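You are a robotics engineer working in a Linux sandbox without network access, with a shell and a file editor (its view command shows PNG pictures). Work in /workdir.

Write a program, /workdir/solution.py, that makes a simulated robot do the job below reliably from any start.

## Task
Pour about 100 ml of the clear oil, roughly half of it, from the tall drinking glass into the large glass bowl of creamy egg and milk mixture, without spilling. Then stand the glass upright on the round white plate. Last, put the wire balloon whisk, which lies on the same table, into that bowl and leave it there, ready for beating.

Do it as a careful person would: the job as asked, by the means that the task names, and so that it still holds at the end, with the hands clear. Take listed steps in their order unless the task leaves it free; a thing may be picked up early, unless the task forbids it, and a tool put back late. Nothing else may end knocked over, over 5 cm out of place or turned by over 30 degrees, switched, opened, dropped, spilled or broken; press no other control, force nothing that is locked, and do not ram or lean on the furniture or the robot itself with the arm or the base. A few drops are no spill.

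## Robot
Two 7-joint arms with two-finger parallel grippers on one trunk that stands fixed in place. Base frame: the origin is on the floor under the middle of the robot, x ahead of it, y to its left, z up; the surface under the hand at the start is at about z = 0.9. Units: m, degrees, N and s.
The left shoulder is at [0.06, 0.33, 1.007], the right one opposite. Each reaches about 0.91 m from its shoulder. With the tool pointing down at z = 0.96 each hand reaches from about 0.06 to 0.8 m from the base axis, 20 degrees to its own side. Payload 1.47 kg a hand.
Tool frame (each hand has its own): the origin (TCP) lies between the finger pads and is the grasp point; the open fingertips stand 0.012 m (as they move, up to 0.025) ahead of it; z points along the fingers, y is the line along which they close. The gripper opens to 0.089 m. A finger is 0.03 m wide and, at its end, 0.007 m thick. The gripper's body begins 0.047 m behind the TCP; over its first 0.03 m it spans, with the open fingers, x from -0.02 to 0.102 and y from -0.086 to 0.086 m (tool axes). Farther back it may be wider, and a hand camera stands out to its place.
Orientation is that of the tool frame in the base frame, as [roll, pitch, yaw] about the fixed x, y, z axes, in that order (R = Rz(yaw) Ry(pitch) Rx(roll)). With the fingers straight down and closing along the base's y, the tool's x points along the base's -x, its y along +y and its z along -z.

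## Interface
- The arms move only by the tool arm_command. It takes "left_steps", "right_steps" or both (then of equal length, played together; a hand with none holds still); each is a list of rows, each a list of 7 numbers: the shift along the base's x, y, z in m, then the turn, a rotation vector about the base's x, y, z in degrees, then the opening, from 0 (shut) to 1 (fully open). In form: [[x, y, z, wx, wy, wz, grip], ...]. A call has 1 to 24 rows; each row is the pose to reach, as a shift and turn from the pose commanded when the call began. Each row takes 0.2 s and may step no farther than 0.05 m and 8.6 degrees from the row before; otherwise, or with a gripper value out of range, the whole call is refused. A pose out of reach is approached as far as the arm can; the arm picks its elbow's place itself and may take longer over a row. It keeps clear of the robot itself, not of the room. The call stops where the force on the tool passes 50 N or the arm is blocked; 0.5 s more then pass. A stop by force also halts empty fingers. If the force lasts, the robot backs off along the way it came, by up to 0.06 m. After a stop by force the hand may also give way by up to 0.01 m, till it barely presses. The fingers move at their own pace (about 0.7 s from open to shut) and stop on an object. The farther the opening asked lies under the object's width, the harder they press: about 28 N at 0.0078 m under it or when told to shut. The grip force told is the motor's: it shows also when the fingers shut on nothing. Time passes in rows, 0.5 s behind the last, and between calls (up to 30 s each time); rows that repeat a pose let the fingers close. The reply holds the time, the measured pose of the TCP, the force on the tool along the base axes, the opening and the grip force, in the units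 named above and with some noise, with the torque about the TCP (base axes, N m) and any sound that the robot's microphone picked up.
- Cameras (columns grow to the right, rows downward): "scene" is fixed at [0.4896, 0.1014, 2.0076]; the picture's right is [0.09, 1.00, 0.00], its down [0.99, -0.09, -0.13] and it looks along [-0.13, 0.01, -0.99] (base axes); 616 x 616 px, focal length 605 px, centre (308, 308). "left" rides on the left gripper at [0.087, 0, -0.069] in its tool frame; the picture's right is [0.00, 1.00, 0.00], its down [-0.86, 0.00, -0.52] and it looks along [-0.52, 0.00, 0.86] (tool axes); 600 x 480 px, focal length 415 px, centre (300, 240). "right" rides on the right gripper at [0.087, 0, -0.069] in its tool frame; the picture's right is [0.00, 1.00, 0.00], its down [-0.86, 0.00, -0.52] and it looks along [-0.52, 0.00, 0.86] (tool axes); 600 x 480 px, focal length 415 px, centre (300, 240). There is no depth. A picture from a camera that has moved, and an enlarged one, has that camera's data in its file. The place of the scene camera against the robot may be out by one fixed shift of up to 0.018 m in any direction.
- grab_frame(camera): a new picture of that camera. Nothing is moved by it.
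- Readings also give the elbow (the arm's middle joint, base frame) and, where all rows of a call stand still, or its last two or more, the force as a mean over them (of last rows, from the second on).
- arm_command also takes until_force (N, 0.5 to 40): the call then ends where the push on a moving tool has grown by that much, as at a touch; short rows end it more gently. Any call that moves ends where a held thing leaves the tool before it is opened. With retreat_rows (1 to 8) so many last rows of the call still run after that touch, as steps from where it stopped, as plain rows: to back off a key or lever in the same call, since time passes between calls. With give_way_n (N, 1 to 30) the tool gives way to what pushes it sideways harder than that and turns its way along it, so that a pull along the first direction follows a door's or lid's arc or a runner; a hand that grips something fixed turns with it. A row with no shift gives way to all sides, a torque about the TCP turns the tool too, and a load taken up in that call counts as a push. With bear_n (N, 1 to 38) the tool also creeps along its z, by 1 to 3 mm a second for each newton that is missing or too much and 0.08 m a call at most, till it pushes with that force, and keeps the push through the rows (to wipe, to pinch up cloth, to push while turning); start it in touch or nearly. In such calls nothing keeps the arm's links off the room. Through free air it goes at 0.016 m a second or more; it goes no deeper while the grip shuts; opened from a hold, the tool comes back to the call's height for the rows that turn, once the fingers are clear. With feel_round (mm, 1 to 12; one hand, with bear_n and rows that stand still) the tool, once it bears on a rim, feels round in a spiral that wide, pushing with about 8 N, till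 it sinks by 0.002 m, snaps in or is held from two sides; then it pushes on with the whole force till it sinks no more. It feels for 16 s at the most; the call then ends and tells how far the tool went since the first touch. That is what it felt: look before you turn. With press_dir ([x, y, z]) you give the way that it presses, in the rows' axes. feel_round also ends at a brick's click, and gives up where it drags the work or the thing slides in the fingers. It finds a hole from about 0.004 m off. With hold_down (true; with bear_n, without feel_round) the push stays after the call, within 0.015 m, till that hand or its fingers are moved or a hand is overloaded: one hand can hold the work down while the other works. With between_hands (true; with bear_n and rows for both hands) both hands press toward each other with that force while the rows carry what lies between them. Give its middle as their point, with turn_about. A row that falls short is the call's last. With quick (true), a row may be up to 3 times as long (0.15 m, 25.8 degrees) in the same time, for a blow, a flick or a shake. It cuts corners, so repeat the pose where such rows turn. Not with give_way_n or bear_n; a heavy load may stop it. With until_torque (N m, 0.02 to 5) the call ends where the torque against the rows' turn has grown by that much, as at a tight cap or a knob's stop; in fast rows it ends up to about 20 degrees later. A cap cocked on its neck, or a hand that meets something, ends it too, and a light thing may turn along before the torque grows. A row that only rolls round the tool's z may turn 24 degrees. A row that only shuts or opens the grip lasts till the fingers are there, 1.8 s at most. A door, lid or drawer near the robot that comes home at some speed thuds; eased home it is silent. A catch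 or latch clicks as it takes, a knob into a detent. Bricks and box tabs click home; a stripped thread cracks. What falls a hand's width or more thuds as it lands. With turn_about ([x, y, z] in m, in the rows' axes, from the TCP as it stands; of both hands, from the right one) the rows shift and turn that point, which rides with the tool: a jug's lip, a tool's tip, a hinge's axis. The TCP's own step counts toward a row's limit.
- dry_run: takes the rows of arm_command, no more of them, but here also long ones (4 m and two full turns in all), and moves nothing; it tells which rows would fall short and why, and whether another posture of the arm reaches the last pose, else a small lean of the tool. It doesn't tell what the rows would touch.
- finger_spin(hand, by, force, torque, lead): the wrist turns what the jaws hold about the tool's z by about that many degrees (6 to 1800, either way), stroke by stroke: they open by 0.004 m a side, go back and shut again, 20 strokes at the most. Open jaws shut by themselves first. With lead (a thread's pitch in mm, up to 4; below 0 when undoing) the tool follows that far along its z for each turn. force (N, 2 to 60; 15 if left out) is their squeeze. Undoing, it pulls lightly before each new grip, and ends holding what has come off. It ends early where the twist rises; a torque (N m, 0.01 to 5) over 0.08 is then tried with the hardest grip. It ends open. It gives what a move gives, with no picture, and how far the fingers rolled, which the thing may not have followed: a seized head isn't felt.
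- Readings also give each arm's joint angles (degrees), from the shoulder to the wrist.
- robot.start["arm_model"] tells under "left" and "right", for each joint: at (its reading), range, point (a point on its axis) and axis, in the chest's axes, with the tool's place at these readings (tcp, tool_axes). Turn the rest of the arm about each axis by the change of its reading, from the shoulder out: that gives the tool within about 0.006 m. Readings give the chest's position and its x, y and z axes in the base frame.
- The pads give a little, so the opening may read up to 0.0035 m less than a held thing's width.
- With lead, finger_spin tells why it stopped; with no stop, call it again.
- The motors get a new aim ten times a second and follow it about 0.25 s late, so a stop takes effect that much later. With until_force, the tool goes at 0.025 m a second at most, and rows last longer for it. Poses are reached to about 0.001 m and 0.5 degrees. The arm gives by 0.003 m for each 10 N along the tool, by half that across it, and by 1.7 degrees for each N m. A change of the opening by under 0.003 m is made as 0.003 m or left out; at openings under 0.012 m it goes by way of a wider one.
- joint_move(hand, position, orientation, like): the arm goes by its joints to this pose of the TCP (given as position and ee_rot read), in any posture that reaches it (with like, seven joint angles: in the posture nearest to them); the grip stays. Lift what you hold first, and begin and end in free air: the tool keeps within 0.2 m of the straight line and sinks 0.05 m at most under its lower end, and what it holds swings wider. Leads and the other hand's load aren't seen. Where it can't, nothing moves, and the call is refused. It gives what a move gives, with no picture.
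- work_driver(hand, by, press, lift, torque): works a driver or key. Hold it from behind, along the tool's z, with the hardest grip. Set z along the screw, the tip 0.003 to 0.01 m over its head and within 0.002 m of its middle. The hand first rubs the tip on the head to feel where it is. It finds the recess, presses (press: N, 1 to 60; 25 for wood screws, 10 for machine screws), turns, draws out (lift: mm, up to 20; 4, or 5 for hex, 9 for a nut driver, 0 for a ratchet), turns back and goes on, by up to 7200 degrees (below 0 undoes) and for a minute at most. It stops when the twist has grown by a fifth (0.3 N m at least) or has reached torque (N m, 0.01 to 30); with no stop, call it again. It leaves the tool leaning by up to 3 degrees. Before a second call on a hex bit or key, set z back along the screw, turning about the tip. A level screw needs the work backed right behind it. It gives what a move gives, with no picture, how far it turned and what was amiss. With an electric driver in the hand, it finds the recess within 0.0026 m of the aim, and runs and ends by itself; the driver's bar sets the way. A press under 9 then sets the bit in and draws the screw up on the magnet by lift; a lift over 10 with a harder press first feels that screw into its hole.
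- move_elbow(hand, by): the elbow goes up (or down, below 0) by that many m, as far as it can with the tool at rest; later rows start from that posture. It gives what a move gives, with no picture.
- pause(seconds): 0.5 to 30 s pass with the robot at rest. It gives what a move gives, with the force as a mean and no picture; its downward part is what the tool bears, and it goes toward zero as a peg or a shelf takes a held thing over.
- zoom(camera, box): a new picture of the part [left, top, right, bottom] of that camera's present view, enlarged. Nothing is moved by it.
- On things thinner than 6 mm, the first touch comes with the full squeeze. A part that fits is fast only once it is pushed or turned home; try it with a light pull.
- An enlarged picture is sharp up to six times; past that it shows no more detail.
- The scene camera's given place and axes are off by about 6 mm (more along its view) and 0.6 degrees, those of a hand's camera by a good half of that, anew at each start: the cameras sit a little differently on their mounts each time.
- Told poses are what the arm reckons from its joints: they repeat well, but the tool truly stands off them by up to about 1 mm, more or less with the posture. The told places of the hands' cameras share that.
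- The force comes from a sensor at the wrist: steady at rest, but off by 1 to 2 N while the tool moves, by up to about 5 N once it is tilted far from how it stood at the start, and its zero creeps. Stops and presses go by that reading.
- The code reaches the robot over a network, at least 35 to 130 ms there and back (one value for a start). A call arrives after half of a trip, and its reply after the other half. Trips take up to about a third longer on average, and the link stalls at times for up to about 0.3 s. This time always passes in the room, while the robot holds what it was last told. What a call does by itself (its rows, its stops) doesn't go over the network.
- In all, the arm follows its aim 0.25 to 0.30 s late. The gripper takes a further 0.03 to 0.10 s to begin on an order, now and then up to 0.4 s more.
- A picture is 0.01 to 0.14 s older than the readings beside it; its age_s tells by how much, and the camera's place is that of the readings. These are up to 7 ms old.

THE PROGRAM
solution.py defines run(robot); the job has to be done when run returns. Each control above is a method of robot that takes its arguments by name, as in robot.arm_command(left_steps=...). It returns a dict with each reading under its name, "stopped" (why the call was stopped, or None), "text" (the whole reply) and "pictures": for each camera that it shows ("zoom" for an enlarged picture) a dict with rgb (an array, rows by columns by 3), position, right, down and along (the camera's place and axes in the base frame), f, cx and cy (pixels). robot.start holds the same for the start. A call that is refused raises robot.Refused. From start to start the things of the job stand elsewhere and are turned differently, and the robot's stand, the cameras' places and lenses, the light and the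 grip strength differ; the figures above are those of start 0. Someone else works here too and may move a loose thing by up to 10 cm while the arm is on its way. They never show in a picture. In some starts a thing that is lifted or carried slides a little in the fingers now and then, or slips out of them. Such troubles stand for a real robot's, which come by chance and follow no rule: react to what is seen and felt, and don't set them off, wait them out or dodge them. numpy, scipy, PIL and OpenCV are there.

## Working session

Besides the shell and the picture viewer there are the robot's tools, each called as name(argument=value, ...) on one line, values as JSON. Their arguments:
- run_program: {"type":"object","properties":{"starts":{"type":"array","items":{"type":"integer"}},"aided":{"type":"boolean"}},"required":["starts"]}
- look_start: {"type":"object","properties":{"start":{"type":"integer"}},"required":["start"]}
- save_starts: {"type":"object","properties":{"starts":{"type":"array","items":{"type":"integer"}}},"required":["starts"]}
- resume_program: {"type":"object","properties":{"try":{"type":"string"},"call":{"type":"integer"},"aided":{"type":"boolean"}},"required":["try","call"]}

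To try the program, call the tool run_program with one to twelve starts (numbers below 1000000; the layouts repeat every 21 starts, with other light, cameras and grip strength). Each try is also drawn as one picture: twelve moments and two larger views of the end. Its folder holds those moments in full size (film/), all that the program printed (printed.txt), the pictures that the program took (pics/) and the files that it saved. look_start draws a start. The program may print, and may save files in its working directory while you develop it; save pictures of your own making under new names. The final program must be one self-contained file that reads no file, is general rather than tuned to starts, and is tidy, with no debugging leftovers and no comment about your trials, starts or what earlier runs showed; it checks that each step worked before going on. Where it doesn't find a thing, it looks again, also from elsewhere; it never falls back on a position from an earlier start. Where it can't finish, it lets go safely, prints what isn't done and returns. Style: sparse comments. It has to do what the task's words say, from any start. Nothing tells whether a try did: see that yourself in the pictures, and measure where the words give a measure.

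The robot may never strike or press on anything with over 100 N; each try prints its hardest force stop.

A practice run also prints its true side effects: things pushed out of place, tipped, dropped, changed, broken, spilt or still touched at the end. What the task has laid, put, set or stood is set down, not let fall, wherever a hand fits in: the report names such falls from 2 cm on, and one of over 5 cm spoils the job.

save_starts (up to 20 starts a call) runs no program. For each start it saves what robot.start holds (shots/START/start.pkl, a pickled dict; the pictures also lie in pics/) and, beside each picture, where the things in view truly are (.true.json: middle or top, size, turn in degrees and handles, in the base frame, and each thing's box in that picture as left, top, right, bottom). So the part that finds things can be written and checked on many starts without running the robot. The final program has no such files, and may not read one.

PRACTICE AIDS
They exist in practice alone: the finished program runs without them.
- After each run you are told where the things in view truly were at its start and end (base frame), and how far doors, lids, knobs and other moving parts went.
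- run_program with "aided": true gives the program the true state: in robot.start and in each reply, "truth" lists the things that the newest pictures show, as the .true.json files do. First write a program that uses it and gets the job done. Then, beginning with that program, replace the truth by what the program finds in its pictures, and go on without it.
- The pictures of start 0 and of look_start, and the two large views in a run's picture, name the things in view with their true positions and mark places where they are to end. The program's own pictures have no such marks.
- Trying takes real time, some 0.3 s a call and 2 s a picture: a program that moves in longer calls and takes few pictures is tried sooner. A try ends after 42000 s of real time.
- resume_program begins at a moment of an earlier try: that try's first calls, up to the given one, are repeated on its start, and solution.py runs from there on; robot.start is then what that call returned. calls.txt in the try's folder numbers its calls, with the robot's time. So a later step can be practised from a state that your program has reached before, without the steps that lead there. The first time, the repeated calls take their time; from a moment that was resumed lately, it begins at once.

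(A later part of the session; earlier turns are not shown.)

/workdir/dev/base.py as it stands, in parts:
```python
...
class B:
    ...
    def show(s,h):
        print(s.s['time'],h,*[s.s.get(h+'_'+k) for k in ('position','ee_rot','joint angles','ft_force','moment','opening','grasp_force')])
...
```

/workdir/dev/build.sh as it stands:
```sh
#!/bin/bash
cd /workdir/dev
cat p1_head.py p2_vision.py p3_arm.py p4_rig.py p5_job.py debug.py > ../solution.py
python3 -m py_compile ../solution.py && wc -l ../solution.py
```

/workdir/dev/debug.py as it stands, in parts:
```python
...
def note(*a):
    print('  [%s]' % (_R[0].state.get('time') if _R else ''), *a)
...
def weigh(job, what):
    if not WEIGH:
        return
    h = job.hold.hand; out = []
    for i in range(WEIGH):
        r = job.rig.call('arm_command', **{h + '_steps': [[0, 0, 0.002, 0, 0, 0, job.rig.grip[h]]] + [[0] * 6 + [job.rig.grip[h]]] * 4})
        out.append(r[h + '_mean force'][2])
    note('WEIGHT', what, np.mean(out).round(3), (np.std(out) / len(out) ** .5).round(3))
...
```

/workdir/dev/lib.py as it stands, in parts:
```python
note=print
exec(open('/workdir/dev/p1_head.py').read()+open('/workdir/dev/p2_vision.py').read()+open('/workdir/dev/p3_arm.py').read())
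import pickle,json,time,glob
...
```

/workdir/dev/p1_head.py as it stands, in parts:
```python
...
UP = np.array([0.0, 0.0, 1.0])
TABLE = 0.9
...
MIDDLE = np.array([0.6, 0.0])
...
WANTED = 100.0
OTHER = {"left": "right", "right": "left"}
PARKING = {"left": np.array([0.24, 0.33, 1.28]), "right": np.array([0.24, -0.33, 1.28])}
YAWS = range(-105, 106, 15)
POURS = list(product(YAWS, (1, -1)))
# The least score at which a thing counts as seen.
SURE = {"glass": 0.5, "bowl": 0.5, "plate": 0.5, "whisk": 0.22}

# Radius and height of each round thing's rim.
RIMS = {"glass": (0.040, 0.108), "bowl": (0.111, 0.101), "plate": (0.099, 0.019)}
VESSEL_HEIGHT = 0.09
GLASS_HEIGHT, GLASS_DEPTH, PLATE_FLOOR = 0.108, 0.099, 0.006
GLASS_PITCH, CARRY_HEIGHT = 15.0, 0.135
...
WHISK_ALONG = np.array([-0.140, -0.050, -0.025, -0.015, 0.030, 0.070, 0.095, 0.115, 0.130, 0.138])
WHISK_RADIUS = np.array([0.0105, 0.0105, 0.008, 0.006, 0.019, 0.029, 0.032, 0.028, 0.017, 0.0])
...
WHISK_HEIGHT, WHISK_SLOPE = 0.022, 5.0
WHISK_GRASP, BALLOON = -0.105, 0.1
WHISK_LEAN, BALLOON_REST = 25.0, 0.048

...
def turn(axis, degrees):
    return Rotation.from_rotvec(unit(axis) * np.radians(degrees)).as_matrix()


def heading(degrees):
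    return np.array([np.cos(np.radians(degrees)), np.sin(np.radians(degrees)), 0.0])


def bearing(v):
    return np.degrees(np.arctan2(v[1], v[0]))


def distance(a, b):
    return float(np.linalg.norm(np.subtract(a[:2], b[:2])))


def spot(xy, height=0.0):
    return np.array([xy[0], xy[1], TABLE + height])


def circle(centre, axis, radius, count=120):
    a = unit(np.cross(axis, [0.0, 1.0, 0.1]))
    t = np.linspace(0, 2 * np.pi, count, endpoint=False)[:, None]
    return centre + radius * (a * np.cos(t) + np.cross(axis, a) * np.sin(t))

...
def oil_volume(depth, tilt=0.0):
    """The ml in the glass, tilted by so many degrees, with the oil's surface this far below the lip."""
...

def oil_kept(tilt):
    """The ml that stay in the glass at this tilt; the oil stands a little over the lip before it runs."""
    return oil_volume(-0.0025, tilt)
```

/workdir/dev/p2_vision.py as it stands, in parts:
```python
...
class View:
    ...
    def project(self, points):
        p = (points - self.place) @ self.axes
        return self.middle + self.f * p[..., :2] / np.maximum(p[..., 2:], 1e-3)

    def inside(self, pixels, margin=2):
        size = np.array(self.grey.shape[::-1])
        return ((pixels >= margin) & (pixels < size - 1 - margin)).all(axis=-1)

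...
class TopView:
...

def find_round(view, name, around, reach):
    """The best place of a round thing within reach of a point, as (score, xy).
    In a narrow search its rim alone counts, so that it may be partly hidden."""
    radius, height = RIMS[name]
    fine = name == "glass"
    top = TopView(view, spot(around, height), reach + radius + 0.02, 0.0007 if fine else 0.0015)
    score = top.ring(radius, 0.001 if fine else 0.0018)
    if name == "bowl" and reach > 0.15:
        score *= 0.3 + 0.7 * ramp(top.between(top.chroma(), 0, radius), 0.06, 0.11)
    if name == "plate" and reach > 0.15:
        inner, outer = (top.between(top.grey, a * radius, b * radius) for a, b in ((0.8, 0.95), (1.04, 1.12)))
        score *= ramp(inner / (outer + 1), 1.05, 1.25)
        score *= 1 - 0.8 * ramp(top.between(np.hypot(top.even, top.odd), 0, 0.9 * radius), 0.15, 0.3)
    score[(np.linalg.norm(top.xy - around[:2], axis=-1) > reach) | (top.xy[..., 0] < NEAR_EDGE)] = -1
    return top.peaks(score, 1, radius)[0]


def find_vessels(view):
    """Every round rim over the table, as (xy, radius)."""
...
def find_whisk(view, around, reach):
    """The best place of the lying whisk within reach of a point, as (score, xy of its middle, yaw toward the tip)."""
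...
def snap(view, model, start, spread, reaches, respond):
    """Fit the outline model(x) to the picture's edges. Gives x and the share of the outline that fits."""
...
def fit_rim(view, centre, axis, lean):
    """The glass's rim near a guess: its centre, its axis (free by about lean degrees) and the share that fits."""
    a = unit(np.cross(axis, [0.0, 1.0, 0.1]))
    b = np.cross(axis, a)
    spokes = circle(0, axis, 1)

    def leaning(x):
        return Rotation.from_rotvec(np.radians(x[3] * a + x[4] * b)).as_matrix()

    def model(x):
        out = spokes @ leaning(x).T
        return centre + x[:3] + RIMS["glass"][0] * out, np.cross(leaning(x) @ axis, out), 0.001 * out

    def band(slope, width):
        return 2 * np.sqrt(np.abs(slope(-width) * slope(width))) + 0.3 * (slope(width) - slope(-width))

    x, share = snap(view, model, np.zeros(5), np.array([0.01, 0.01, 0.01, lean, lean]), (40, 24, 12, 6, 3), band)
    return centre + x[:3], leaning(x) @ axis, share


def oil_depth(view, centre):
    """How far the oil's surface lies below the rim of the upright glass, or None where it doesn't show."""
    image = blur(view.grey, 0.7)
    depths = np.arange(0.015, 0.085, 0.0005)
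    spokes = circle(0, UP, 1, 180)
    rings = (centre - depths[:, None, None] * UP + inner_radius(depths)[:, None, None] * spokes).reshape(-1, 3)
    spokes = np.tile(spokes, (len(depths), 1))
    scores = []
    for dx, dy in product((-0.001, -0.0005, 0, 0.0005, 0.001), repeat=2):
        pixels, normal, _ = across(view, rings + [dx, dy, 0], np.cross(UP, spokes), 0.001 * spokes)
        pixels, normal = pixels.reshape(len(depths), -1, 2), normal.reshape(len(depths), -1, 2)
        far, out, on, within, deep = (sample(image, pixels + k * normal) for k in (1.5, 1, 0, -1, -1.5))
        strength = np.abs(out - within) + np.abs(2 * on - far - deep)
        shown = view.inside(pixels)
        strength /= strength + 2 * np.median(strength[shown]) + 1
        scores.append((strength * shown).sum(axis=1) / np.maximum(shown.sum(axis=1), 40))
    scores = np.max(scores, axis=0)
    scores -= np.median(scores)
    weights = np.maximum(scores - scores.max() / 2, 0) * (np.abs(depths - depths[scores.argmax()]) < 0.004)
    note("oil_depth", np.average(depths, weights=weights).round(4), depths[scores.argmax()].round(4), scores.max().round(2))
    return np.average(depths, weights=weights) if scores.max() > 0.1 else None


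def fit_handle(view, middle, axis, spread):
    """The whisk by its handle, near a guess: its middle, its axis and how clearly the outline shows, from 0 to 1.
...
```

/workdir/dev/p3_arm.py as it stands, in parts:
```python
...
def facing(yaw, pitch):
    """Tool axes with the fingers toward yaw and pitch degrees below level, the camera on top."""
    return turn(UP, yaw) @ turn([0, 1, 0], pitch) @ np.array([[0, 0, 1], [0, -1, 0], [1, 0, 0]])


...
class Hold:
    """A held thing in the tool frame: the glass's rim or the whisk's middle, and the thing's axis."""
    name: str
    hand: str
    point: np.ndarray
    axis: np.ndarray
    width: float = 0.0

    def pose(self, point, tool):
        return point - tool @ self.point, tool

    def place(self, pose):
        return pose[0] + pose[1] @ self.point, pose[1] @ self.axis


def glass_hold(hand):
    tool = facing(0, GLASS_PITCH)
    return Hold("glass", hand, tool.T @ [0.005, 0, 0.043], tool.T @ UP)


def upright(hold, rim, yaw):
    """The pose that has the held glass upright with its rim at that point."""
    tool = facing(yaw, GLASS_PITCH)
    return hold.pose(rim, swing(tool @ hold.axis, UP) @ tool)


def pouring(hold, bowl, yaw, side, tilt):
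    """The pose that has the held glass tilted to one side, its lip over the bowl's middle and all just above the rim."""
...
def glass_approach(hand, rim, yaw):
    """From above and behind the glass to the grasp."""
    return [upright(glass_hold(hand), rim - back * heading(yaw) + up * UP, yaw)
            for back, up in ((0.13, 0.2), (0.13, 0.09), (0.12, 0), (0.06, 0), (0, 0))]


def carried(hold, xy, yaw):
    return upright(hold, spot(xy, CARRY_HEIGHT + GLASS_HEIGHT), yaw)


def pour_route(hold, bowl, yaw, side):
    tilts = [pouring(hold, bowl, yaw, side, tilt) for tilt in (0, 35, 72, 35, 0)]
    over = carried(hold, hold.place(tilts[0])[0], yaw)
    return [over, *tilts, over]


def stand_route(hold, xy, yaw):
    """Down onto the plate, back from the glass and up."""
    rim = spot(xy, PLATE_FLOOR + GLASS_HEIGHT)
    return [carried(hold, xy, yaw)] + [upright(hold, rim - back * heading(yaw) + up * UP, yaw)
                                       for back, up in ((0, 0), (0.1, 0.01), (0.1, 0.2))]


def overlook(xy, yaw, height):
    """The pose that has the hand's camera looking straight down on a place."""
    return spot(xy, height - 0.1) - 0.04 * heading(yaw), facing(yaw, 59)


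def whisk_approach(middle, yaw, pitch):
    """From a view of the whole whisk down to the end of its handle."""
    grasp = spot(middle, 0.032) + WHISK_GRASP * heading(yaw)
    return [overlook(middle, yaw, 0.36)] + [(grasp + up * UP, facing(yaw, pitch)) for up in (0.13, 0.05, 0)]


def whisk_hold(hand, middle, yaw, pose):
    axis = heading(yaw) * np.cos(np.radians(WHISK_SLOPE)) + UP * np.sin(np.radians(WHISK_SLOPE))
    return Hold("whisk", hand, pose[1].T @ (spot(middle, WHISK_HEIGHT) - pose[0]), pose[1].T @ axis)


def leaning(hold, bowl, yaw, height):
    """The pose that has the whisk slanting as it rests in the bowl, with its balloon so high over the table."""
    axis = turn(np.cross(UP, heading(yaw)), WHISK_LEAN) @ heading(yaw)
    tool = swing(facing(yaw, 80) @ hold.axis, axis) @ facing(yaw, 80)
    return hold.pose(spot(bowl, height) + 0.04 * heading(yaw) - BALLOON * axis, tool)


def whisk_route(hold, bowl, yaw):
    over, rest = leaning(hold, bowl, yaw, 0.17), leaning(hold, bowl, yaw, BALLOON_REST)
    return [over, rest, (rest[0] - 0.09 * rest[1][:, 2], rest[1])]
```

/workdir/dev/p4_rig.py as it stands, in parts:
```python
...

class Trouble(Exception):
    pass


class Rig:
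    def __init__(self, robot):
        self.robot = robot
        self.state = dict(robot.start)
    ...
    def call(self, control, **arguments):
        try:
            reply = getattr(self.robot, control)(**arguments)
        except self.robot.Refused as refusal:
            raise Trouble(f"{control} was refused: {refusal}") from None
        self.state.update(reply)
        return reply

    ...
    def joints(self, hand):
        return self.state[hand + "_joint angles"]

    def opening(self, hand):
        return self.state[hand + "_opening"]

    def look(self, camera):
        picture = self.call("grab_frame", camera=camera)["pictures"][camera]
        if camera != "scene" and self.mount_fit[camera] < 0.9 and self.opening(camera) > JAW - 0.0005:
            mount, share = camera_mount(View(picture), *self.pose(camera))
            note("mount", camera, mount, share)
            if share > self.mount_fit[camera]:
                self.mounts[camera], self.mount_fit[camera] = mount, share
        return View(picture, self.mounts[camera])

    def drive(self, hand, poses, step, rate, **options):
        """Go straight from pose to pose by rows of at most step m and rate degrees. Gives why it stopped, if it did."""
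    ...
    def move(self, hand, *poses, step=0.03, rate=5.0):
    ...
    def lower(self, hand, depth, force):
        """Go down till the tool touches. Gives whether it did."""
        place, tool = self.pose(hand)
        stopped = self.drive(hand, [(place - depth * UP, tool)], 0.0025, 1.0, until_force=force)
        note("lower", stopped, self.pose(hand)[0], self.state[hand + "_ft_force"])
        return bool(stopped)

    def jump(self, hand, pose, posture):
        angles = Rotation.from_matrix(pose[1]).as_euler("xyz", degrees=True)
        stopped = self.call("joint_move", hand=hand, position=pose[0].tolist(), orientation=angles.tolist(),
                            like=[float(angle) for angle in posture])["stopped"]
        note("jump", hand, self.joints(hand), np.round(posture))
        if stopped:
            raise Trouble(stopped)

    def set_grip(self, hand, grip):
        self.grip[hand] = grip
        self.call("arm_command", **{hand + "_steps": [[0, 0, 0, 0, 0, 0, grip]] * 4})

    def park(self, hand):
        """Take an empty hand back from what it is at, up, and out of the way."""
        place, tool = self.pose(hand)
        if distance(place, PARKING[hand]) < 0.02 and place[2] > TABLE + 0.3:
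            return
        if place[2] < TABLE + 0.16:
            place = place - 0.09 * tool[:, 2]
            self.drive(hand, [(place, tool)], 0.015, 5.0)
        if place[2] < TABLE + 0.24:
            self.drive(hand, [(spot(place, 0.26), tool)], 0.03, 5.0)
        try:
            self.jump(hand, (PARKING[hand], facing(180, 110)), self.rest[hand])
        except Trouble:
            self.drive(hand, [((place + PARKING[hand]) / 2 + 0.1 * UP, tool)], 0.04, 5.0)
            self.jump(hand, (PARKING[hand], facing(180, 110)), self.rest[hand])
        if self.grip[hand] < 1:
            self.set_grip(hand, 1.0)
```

```bash
cd /workdir; python3 - <<'E'
p='/workdir/dev/p2_vision.py'; s=open(p).read()
s=s.replace('''    x, share = snap(view, model, np.zeros(5), np.array([0.01, 0.01, 0.01, lean, lean]), (40, 24, 12, 6, 3), band)
''','''    spread = np.array([0.01, 0.01, 0.01, lean, lean])
    x, share = max((snap(view, model, np.zeros(5), spread, (40, 24, 12, 6, 3)[skip:], band) for skip in range(4)),
                   key=lambda fit: fit[1])
''')
s=s.replace("def oil_depth(view, centre):","def oil_depth(view, centre, least):").replace("depths = np.arange(0.015, 0.085, 0.0005)","depths = np.arange(least, 0.085, 0.0005)")
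s=s.replace('''def find_round(view, name, around, reach):''','''def find_round(view, name, around, reach):''')
open(p,'w').write(s)

p='/workdir/dev/p1_head.py'; s=open(p).read()
s=s.replace("oil_volume(-0.0025, tilt)","oil_volume(-0.0035, tilt)").replace("WHISK_LEAN, BALLOON_REST = 25.0, 0.048","WHISK_LEAN, BALLOON_REST = 24.0, 0.048")
open(p,'w').write(s)

p='/workdir/dev/p3_arm.py'; s=open(p).read()
s=s.replace("    width: float = 0.0\n","    width: float = 0.0\n    taken_at: tuple = None\n")
s=s.replace("+ 0.04 * heading(yaw) - BALLOON","+ 0.037 * heading(yaw) - BALLOON")
s=s.replace('''def whisk_hold(hand, middle, yaw, pose):
    axis = heading(yaw) * np.cos(np.radians(WHISK_SLOPE)) + UP * np.sin(np.radians(WHISK_SLOPE))
    return Hold("whisk", hand, pose[1].T @ (spot(middle, WHISK_HEIGHT) - pose[0]), pose[1].T @ axis)
''','''def whisk_hold(hand, middle, yaw, pose):
    return Hold("whisk", hand, pose[1].T @ (spot(middle, WHISK_HEIGHT) - pose[0]), pose[1].T @ heading(yaw, WHISK_SLOPE))
''')
s=s.replace("    axis = turn(np.cross(UP, heading(yaw)), WHISK_LEAN) @ heading(yaw)\n","    axis = heading(yaw, -WHISK_LEAN)\n")
open(p,'w').write(s)
p='/workdir/dev/p1_head.py'; s=open(p).read()
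s=s.replace('''def heading(degrees):
    return np.array([np.cos(np.radians(degrees)), np.sin(np.radians(degrees)), 0.0])
''','''def heading(yaw, rise=0.0):
    yaw, rise = np.radians([yaw, rise])
    return np.array([np.cos(yaw) * np.cos(rise), np.sin(yaw) * np.cos(rise), np.sin(rise)])
''')
open(p,'w').write(s)

p='/workdir/dev/p4_rig.py'; s=open(p).read()
s=s.replace('''class Trouble(Exception):
    pass
''','''class Trouble(Exception):
    """A step didn't go as it should."""


class Refusal(Trouble):
    """The robot refused a call; nothing has moved."""
''').replace('raise Trouble(f"{control} was refused','raise Refusal(f"{control} was refused')
a=s.index("    def park")
s=s[:a]+'''    def park(self, hand):
        """Take an empty hand up and out of the way, with its camera looking over the table."""
        place, tool = self.pose(hand)
        parked = PARKING[hand], facing(180, 110)
        if np.linalg.norm(place - parked[0]) < 0.02:
            return
        if place[2] < TABLE + 0.24:
            self.drive(hand, [(spot(place, 0.26), tool)], 0.025, 5.0)
        try:
            self.jump(hand, parked, self.rest[hand])
        except Refusal:
            self.drive(hand, [(spot((place + parked[0]) / 2, 0.4), tool)], 0.04, 5.0)
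            self.jump(hand, parked, self.rest[hand])
        if self.grip[hand] < 1:
            self.set_grip(hand, 1.0)
'''
open(p,'w').write(s)
E
cat > dev/p5_job.py <<'E'


# ---------------------------------------------------------------- the job

class Job:
    def __init__(self, robot):
        self.rig = Rig(robot)
        self.places = {}
        self.whisk_yaw = 0.0
        self.doubted = set()
        self.vessels = None
        self.hold = None
        self.depth = None

    # Finding things

    def spot_in(self, view, name, around, reach):
        """Note where a thing is if the picture shows it. Gives whether it does."""
        if name == "whisk":
            score, xy, yaw = find_whisk(view, around, reach)
        else:
            (score, xy), yaw = find_round(view, name, around, reach), self.whisk_yaw
        note("spot", name, round(score, 2), xy, yaw, reach)
        if score < SURE[name][reach > NARROW]:
            return False
        self.places[name], self.whisk_yaw = xy, yaw
        return True

    def free_hands(self):
        return [hand for hand in OTHER if not self.hold or self.hold.hand != hand]

    def locate(self, name):
        """Look where the thing was, then over the whole table, then from close by with the free hands."""
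        if name not in self.doubted:
            if name in self.places and self.spot_in(self.rig.look("scene"), name, self.places[name], NARROW):
                return
            if any(self.spot_in(self.rig.look(camera), name, MIDDLE, 0.7) for camera in ("scene", *self.free_hands())):
                return
        self.doubted.discard(name)
        for hand in self.free_hands():
            found = any(self.search_at(hand, name, np.array([x, y * np.sign(PARKING[hand][1])])) for x, y in LOOKOUTS)
            self.rig.park(hand)
            if found:
                return
        raise Trouble(f"the {name} was not found")

    def search_at(self, hand, name, xy):
        pose = overlook(xy, 0, 0.42)
        plans = self.plan(hand, [[[pose]]], jump=True)
        return (any(self.rig.try_jump(hand, pose, posture) for _, posture, _ in plans)
                and self.spot_in(self.rig.look(hand), name, xy, 0.3))

    def survey(self, *names):
        for hand in self.free_hands():
            self.rig.park(hand)
        if self.vessels is None:
            self.learn_table()
        for name in names:
            self.locate(name)

    def learn_table(self):
        """Line the scene camera up with the hands' cameras, and note the vessels that aren't part of the job."""
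        scene, *close = (self.rig.look(camera) for camera in ("scene", *OTHER))
        rough = {name: self.places[name] for name in RIMS if self.spot_in(scene, name, MIDDLE, 0.7)}
        seen = [(find_round(view, name, xy, 0.045), xy) for name, xy in rough.items() for view in close]
        shifts = [there - xy for (score, there), xy in seen if score > 0.5]
        note("shifts", np.round(shifts, 4).tolist())
        if shifts:
            self.rig.mounts["scene"][:3] = scene.axes.T @ np.r_[np.median(shifts, axis=0), 0]
        rims = find_vessels(scene) + [(xy, radius) for view in close for xy, radius in find_vessels(view)
                                      if not scene.inside(scene.project(circle(spot(xy, VESSEL_HEIGHT), UP, radius))).all()]
        self.vessels = [(*xy, radius + 0.01, TABLE + VESSEL_HEIGHT + 0.01) for xy, radius in rims
                        if all(distance(xy, at) > RIMS[name][0] + radius - 0.03 for name, at in rough.items())]
        note("vessels", np.round(self.vessels, 3).tolist())
        self.spot_in(self.rig.look("scene"), "whisk", MIDDLE, 0.7)

    def has_moved(self, name):
        """Look again at what the holding hand is over. Gives whether it has left the place it was thought to be at."""
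        before, hand = self.places[name], self.hold.hand
        if not any(self.spot_in(self.rig.look(camera), name, before, NARROW) for camera in ("scene", OTHER[hand], hand)):
            raise Trouble(f"the {name} is no longer in sight")
        return distance(before, self.places[name]) > 0.012

    # Planning

    def plan(self, hand, stages, without=None, jump=False):
        far_side = PARKING[OTHER[hand]]
        obstacles = [(0, 0, 0.06, 2), (0.06, far_side[1], 0.12, 2), (*far_side[:2], 0.12, 2), *self.vessels]
        for name, xy in self.places.items():
            if name == without:
                continue
            if name == "whisk":
                obstacles += [(*(xy + along * heading(self.whisk_yaw)[:2]), radius + 0.01, TABLE + 2 * radius)
                              for along, radius in zip(WHISK_ALONG, WHISK_RADIUS)]
            else:
                obstacles.append((*xy, RIMS[name][0] + 0.003, TABLE + RIMS[name][1]))
        return self.rig.arms[hand].plan(self.rig.joints(hand), stages, np.array(obstacles), jump)

    def enter(self, name, options):
        """Bring a hand to the start of the best way to a thing. options(hand) lists (cost, posture, pose, choice)."""
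        for hand in ("left", "right") if self.places[name][1] > 0.1 else ("right", "left"):
            for cost, posture, pose, choice in sorted(options(hand), key=lambda option: option[0]):
                if self.rig.try_jump(hand, pose, posture):
                    note("enter", name, hand, cost, choice)
                    return hand, choice
        raise Trouble(f"no safe way to the {name} was found")

    def best(self, choices, *stages):
        """The choice whose route, in the first stage, suits the holding arm best."""
        plans = self.plan(self.hold.hand, [stage(self.hold) for stage in stages], without=self.hold.name)
        if not plans:
            raise Trouble(f"no safe way on with the {self.hold.name} was found")
        note("best", plans[0][0], choices[plans[0][2][0]])
        return choices[plans[0][2][0]]

    def pour_routes(self, hold):
        return [pour_route(hold, self.places["bowl"], yaw, side) for yaw, side in POURS]

    def stand_routes(self, hold):
        return [stand_route(hold, self.places["plate"], yaw) for yaw in YAWS]

    def whisk_routes(self, hold):
        return [whisk_route(hold, self.places["bowl"], yaw) for yaw in YAWS]

    # Holding

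    def close_on(self, hold, grip, width):
        hold.taken_at = self.rig.pose(hold.hand)
        self.rig.set_grip(hold.hand, grip)
        hold.width = self.rig.opening(hold.hand)
        note("grip", hold.name, hold.width)
        if abs(hold.width - width) > 0.006:
            raise Trouble(f"the fingers missed the {hold.name}")
        self.hold = hold

    def still_held(self):
        return abs(self.rig.opening(self.hold.hand) - self.hold.width) < 0.009

    def check_hold(self):
        """See how the held thing sits in the fingers now. Gives the picture."""
        hold = self.hold
        view = self.rig.look(hold.hand)
        if not self.still_held():
            raise Trouble(f"the {hold.name} has left the fingers")
        tcp, tool = pose = self.rig.pose(hold.hand)
        if hold.name == "glass":
            point, axis, fit = fit_rim(view, *hold.place(pose), 5.0)
        else:
            point, axis, fit = fit_handle(view, *hold.place(pose), [0.008, 0.001, 0.004, 0.7, 9])
        note("held", hold.name, tool.T @ (point - tcp), tool.T @ axis, round(fit, 2), self.rig.opening(hold.hand))
        if fit > 0.6:
            hold.point = tool.T @ (point - tcp)
            if hold.name == "whisk" or np.linalg.norm(tool.T @ axis - hold.axis) > np.radians(1.5):
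                hold.axis = tool.T @ axis
        return view

    def let_go(self, grip):
        self.rig.set_grip(self.hold.hand, grip)
        self.hold = None

    def back_off(self, hand):
        """Draw open fingers back from the glass, if they are about it."""
        tcp, tool = self.rig.pose(hand)
        gap = distance(tcp, self.places.get("glass", [9, 9]))
        if gap < 0.08 and tcp[2] < TABLE + GLASS_HEIGHT + 0.04:
            self.rig.drive(hand, [(tcp - (0.11 - gap) * heading(bearing(tool[:, 2])) + 0.008 * UP, tool)], 0.012, 5.0)

    # The glass

    def take_glass(self, *onward):
        self.survey("glass", "bowl", "plate")
        rim = spot(self.places["glass"], GLASS_HEIGHT)

        def options(hand):
            hold = glass_hold(hand)
            routes = [glass_approach(hand, rim, yaw) + [carried(hold, rim, yaw)] for yaw in YAWS]
            plans = self.plan(hand, [routes, *(stage(hold) for stage in onward)], without="glass", jump=True)
            return [(cost, posture, routes[picks[0]][0], YAWS[picks[0]]) for cost, posture, picks in plans]

        hand, yaw = self.enter("glass", options)
        view = self.rig.look(hand)
        if not self.spot_in(view, "glass", rim, NARROW):
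            self.doubted.add("glass")
            raise Trouble("the glass does not show from close by")
        if distance(rim, self.places["glass"]) > 0.03:
            raise Trouble("the glass has been moved")
        rim = self.confirm_glass(view, spot(self.places["glass"], GLASS_HEIGHT), 0.015)
        for station, slack in enumerate((0.012, 0.012, 0.008, 0.004), 1):
            self.rig.move(hand, glass_approach(hand, rim, yaw)[station], step=0.02)
            rim = self.confirm_glass(self.rig.look(hand), rim, slack)
        tcp, tool = self.rig.pose(hand)
        self.close_on(Hold("glass", hand, tool.T @ (rim - tcp), tool.T @ UP), 0.5, 0.076)
        self.rig.move(hand, (tcp + 0.015 * UP, tool), step=0.005)
        self.check_hold()
        self.rig.move(hand, carried(self.hold, rim, yaw), step=0.02)

    def confirm_glass(self, view, rim, slack):
        seen, _, fit = fit_rim(view, rim, UP, 0.2)
        note("rim", seen, round(fit, 2))
        if fit < 0.55 or distance(seen, rim) > slack or abs(seen[2] - rim[2]) > 0.012:
            raise Trouble("the glass is not where it was")
        self.places["glass"] = seen[:2]
        return seen

    def level(self, least):
        """The oil's depth under the rim of the held glass, read at three heights; None where it doesn't show."""
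        hand, depths = self.hold.hand, []
        tcp, tool = self.rig.pose(hand)
        for rise in (0.04, 0.02, 0.0):
            self.rig.move(hand, carried(self.hold, self.hold.place((tcp, tool))[0], bearing(tool[:, 2]), rise), step=0.01)
            self.rig.call("pause", seconds=1)
            view = self.check_hold()
            depths.append(oil_depth(view, self.hold.place(self.rig.pose(hand))[0], least))
        depths = [depth for depth in depths if depth]
        return np.median(depths) if depths else None

    def tip(self, yaw, side, start, end, rate):
        tilts = np.linspace(start, end, int(abs(end - start) / rate) + 2)
        self.rig.move(self.hold.hand, *(pouring(self.hold, self.places["bowl"], yaw, side, tilt) for tilt in tilts), step=0.01)

    def pour_down_to(self, ml):
        """Carry the glass to the bowl and tilt it till so much oil is left."""
        hold = self.hold
        brim, tilt = tilt_for(oil_volume(self.depth)) - 6, tilt_for(ml)
        for _ in range(4):
            self.check_hold()
            yaw, side = self.best(POURS, self.pour_routes, self.stand_routes)
            over = pour_route(hold, self.places["bowl"], yaw, side)[0]
            self.rig.move(hold.hand, over, step=0.02, rate=4.0)
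            if self.has_moved("bowl"):
                continue
            self.check_hold()
            weigh(self, "before")
            self.tip(yaw, side, 0, brim - 8, 2.0)
            if not self.has_moved("bowl"):
                break
            self.rig.move(hold.hand, over, step=0.01, rate=2.0)
        else:
            raise Trouble("the bowl keeps moving")
        self.check_hold()
        self.tip(yaw, side, brim - 8, brim, 1.5)
        self.tip(yaw, side, brim, tilt - 3, 0.6)
        self.check_hold()
        self.tip(yaw, side, tilt - 3, tilt, 0.6)
        self.rig.call("pause", seconds=6)
        self.tip(yaw, side, tilt, brim, 1.5)
        self.rig.call("pause", seconds=2)
        self.tip(yaw, side, brim, 0, 2.0)
        self.rig.move(hold.hand, over, step=0.01)
        weigh(self, "after")
        note("TILT", tilt)

    def pour_oil(self):
        if not self.hold:
            self.take_glass(self.pour_routes, self.stand_routes)
        if self.depth is None:
            self.depth = self.level(0.012)
        if self.depth is None:
            raise Trouble("the oil's level does not show")
        full = oil_volume(self.depth)
        keep = full - WANTED
        self.locate("bowl")
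        for _ in range(3):
            self.pour_down_to(keep)
            poured = full - oil_volume(self.level(self.depth - 0.002) or self.depth)
            note("FULL", full, "POURED", poured)
            if poured > WANTED - 9:
                break
            keep -= 8
        print(f"Poured about {poured:.0f} ml of {full:.0f} ml.")

    def stand_glass(self):
        if not self.hold:
            self.take_glass(self.stand_routes)
        hold, rig, hand = self.hold, self.rig, self.hold.hand
        self.locate("plate")
        for _ in range(4):
            self.check_hold()
            yaw = self.best(YAWS, self.stand_routes)
            over = carried(hold, self.places["plate"], yaw)
            rig.move(hand, over, step=0.02, rate=4.0)
            if self.has_moved("plate"):
                continue
            self.check_hold()
            rim = spot(self.places["plate"], PLATE_FLOOR + GLASS_HEIGHT)
            rig.move(hand, upright(hold, rim + 0.025 * UP, yaw), step=0.015)
            if not self.has_moved("plate"):
                break
            rig.move(hand, over, step=0.02)
        else:
            raise Trouble("the plate keeps moving")
        self.check_hold()
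        rig.move(hand, upright(hold, rim + 0.012 * UP, yaw), step=0.01)
        touched = rig.lower(hand, 0.022, 3)
        self.check_hold()
        stands, axis = hold.place(rig.pose(hand))
        note("stands", stands, axis)
        if not touched or abs(stands[2] - rim[2]) > 0.005 or axis[2] < np.cos(np.radians(6)):
            raise Trouble("the glass did not meet the plate as it should")
        self.let_go(1.0)
        self.places["glass"] = stands[:2]
        self.back_off(hand)
        stood(self, hand, stands)
        self.survey("plate", "glass")
        if distance(self.places["glass"], self.places["plate"]) > 0.035:
            raise Trouble("the glass does not stand on the plate's middle")

    # The whisk

    def take_whisk(self):
        def options(hand):
            found = []
            for pitch in (38, 45, 52, 60, 68, 75):
                route = whisk_approach(self.places["whisk"], self.whisk_yaw, pitch)
                hold = whisk_hold(hand, self.places["whisk"], self.whisk_yaw, route[-1])
                route.append((route[-1][0] + 0.15 * UP, route[-1][1]))
                plans = self.plan(hand, [[route], self.whisk_routes(hold)], without="whisk", jump=True)
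                found += [(cost, posture, route[0], pitch) for cost, posture, _ in plans[:3]]
            return found

        hand, pitch = self.enter("whisk", options)
        middle, yaw = self.places["whisk"], self.whisk_yaw
        view = self.rig.look(hand)
        if not self.spot_in(view, "whisk", middle, NARROW):
            self.doubted.add("whisk")
            raise Trouble("the whisk does not show from close by")
        if distance(middle, self.places["whisk"]) > 0.03 or heading(yaw) @ heading(self.whisk_yaw) < 0.98:
            raise Trouble("the whisk has been moved")
        self.confirm_whisk(view)
        self.rig.grip[hand] = 0.75
        for station, step in enumerate((0.03, 0.02, 0.008), 1):
            self.rig.move(hand, whisk_approach(self.places["whisk"], self.whisk_yaw, pitch)[station], step=step)
            self.confirm_whisk(self.rig.look(hand))
        tcp, tool = pose = self.rig.pose(hand)
        self.close_on(whisk_hold(hand, self.places["whisk"], self.whisk_yaw, pose), 0.0, 0.021)
        self.rig.move(hand, (tcp + 0.15 * UP, tool), step=0.02)

    def confirm_whisk(self, view):
        middle, axis, fit = fit_handle(view, spot(self.places["whisk"], WHISK_HEIGHT), heading(self.whisk_yaw, WHISK_SLOPE),
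                                       [0.006, 0.003, 0.001, 1.5, 0.5])
        note("handle", middle, bearing(axis), round(fit, 2))
        if fit < 0.5:
            raise Trouble("the whisk is not where it was")
        self.places["whisk"], self.whisk_yaw = middle[:2], bearing(axis)

    def in_bowl(self, middle, axis):
        balloon = middle + BALLOON * axis
        note("balloon", balloon - spot(self.places["bowl"]), np.degrees(np.arcsin(axis[2])))
        return distance(balloon, self.places["bowl"]) < 0.085 and balloon[2] < TABLE + 0.075

    def leave_whisk(self):
        if not self.hold:
            self.survey("whisk", "bowl")
            self.take_whisk()
        hold, rig, hand = self.hold, self.rig, self.hold.hand
        self.locate("bowl")
        for _ in range(4):
            self.check_hold()
            yaw = self.best(YAWS, self.whisk_routes)
            over = whisk_route(hold, self.places["bowl"], yaw)[0]
            rig.move(hand, over, step=0.025, rate=4.0)
            if not self.has_moved("bowl"):
                break
        else:
            raise Trouble("the bowl keeps moving")
        for height in (0.11, BALLOON_REST + 0.025):
            self.check_hold()
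            rig.move(hand, leaning(hold, self.places["bowl"], yaw, height), step=0.012)
        rig.lower(hand, 0.045, 2)
        self.check_hold()
        if not self.in_bowl(*hold.place(rig.pose(hand))):
            raise Trouble("the whisk did not reach the bowl's bottom")
        self.let_go(0.5)
        tcp, tool = rig.pose(hand)
        rig.move(hand, (tcp - 0.09 * tool[:, 2], tool), step=0.015)
        middle, _ = hold.place((tcp, tool))
        middle, axis, fit = fit_handle(rig.look(hand), middle - 0.005 * UP, heading(yaw, -20), [0.012, 0.004, 0.004, 2, 2])
        note("rests", middle, round(fit, 2))
        rig.park(hand)
        if fit < 0.45 or not self.in_bowl(middle, axis):
            raise Trouble("the whisk does not show in the bowl")

    # Getting out of trouble

    def recover(self):
        """Take what is still held back over the place it came from, and free hands out of the way."""
        if self.hold and not self.still_held():
            self.hold = None
        if self.hold:
            hold, (place, tool) = self.hold, self.hold.taken_at
            tcp, now = self.rig.pose(hold.hand)
            if hold.name == "glass":
                raised = carried(hold, hold.place((tcp, now))[0], bearing(now[:, 2]))
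            else:
                raised = spot(tcp, 0.25), now
            self.rig.drive(hold.hand, [raised, (place + 0.15 * UP, tool)], 0.015, 2.5)
        for hand in self.free_hands():
            if self.rig.grip[hand] < 1:
                self.rig.set_grip(hand, 1.0)
            self.back_off(hand)
            self.rig.park(hand)

    def give_up(self):
        """Set what is held down where it came from, and clear the hands."""
        self.recover()
        if self.hold:
            hand, (place, tool) = self.hold.hand, self.hold.taken_at
            self.rig.move(hand, (place + 0.03 * UP, tool), step=0.015)
            self.rig.lower(hand, 0.04, 3)
            self.let_go(1.0)
            self.recover()


def attempt(job, step):
    for again in range(6):
        try:
            if again:
                job.recover()
            step()
            return True
        except Trouble as trouble:
            print(f"Trouble: {trouble}.")
    return False


def run(robot):
    job = Job(robot)
    steps = [("pouring the oil", job.pour_oil), ("standing the glass on the plate", job.stand_glass),
             ("putting the whisk into the bowl", job.leave_whisk)]
    while steps and attempt(job, steps[0][1]):
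        steps.pop(0)
    if steps:
        attempt(job, job.give_up)
        print("Not done: " + ", ".join(name for name, _ in steps) + ".")
    else:
        print("Done.")
E
python3 - <<'E'
p='/workdir/dev/p1_head.py'; s=open(p).read()
s=s.replace('''# The least score at which a thing counts as seen.
SURE = {"glass": 0.5, "bowl": 0.5, "plate": 0.5, "whisk": 0.22}
''','''LOOKOUTS = ((0.45, 0.4), (0.62, 0.35), (0.55, 0.08))
# The least score at which a thing counts as seen, in a search no wider than NARROW and in a wider one.
NARROW = 0.14
SURE = {"glass": (0.5, 0.5), "bowl": (0.35, 0.5), "plate": (0.35, 0.5), "whisk": (0.2, 0.22)}
''')
a=s.index("def oil_kept")
s=s[:a]+'''def tilt_for(ml):
    """The tilt at which so much oil stays in the glass; it stands a little over the lip before it runs."""
    return min(np.arange(15, 85, 0.2), key=lambda tilt: abs(oil_volume(-0.0035, tilt) - ml))


'''
open(p,'w').write(s)
p='/workdir/dev/p2_vision.py'; s=open(p).read()
s=s.replace("reach > 0.15","reach > NARROW")
open(p,'w').write(s)
p='/workdir/dev/p3_arm.py'; s=open(p).read()
s=s.replace('''def carried(hold, xy, yaw):
    return upright(hold, spot(xy, CARRY_HEIGHT + GLASS_HEIGHT), yaw)''','''def carried(hold, xy, yaw, rise=0.0):
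    return upright(hold, spot(xy, CARRY_HEIGHT + GLASS_HEIGHT + rise), yaw)''')
open(p,'w').write(s)
p='/workdir/dev/p4_rig.py'; s=open(p).read()
a=s.index("    def jump"); b=s.index("    def set_grip")
s=s[:a]+'''    def try_jump(self, hand, pose, posture):
        """Go to a pose by the joints. Gives whether the robot accepted that."""
        angles = Rotation.from_matrix(pose[1]).as_euler("xyz", degrees=True)
        try:
            stopped = self.robot_call("joint_move", hand=hand, position=pose[0].tolist(), orientation=angles.tolist(),
                                      like=[float(angle) for angle in posture])["stopped"]
        except Refusal as refusal:
            note("REFUSED", refusal)
            return False
        note("jump", hand, self.joints(hand), np.round(posture))
        if stopped:
            raise Trouble(stopped)
        return True

'''.replace("self.robot_call(","self.call(").replace("                                      like","                                like")+s[b:]
s=s.replace('''        try:
            self.jump(hand, parked, self.rest[hand])
        except Refusal:
            self.drive(hand, [(spot((place + parked[0]) / 2, 0.4), tool)], 0.04, 5.0)
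            self.jump(hand, parked, self.rest[hand])
''','''        if not self.try_jump(hand, parked, self.rest[hand]):
            self.drive(hand, [(spot((place + parked[0]) / 2, 0.4), tool)], 0.04, 5.0)
            if not self.try_jump(hand, parked, self.rest[hand]):
                self.drive(hand, [(parked[0], tool)], 0.04, 5.0)
''')
open(p,'w').write(s)
E
cat >> dev/debug.py <<'E'
def stood(job, hand, stands):
    view = job.rig.look(hand)
    rim, axis, share = fit_rim(view, stands, UP, 3.0)
    note("stood", rim, axis, share, "FINAL", oil_volume(job.depth + 0.0018) - oil_volume(oil_depth(view, rim, 0.012) or 0))
E
dev/build.sh; cat > dev/sum.sh <<'E'
#!/bin/bash
for d in /workdir/runs/$1_start*; do echo "== $d"; grep -h "${2:-Trouble\|FULL\|FINAL\|WEIGHT\|Done\|Not done\|vessels\|shifts\|enter\|REFUSED\|balloon\|rests\|Error}" $d/printed.txt | cut -c1-220; done
E
chmod +x dev/sum.sh
```

```text
1168 ../solution.py
```

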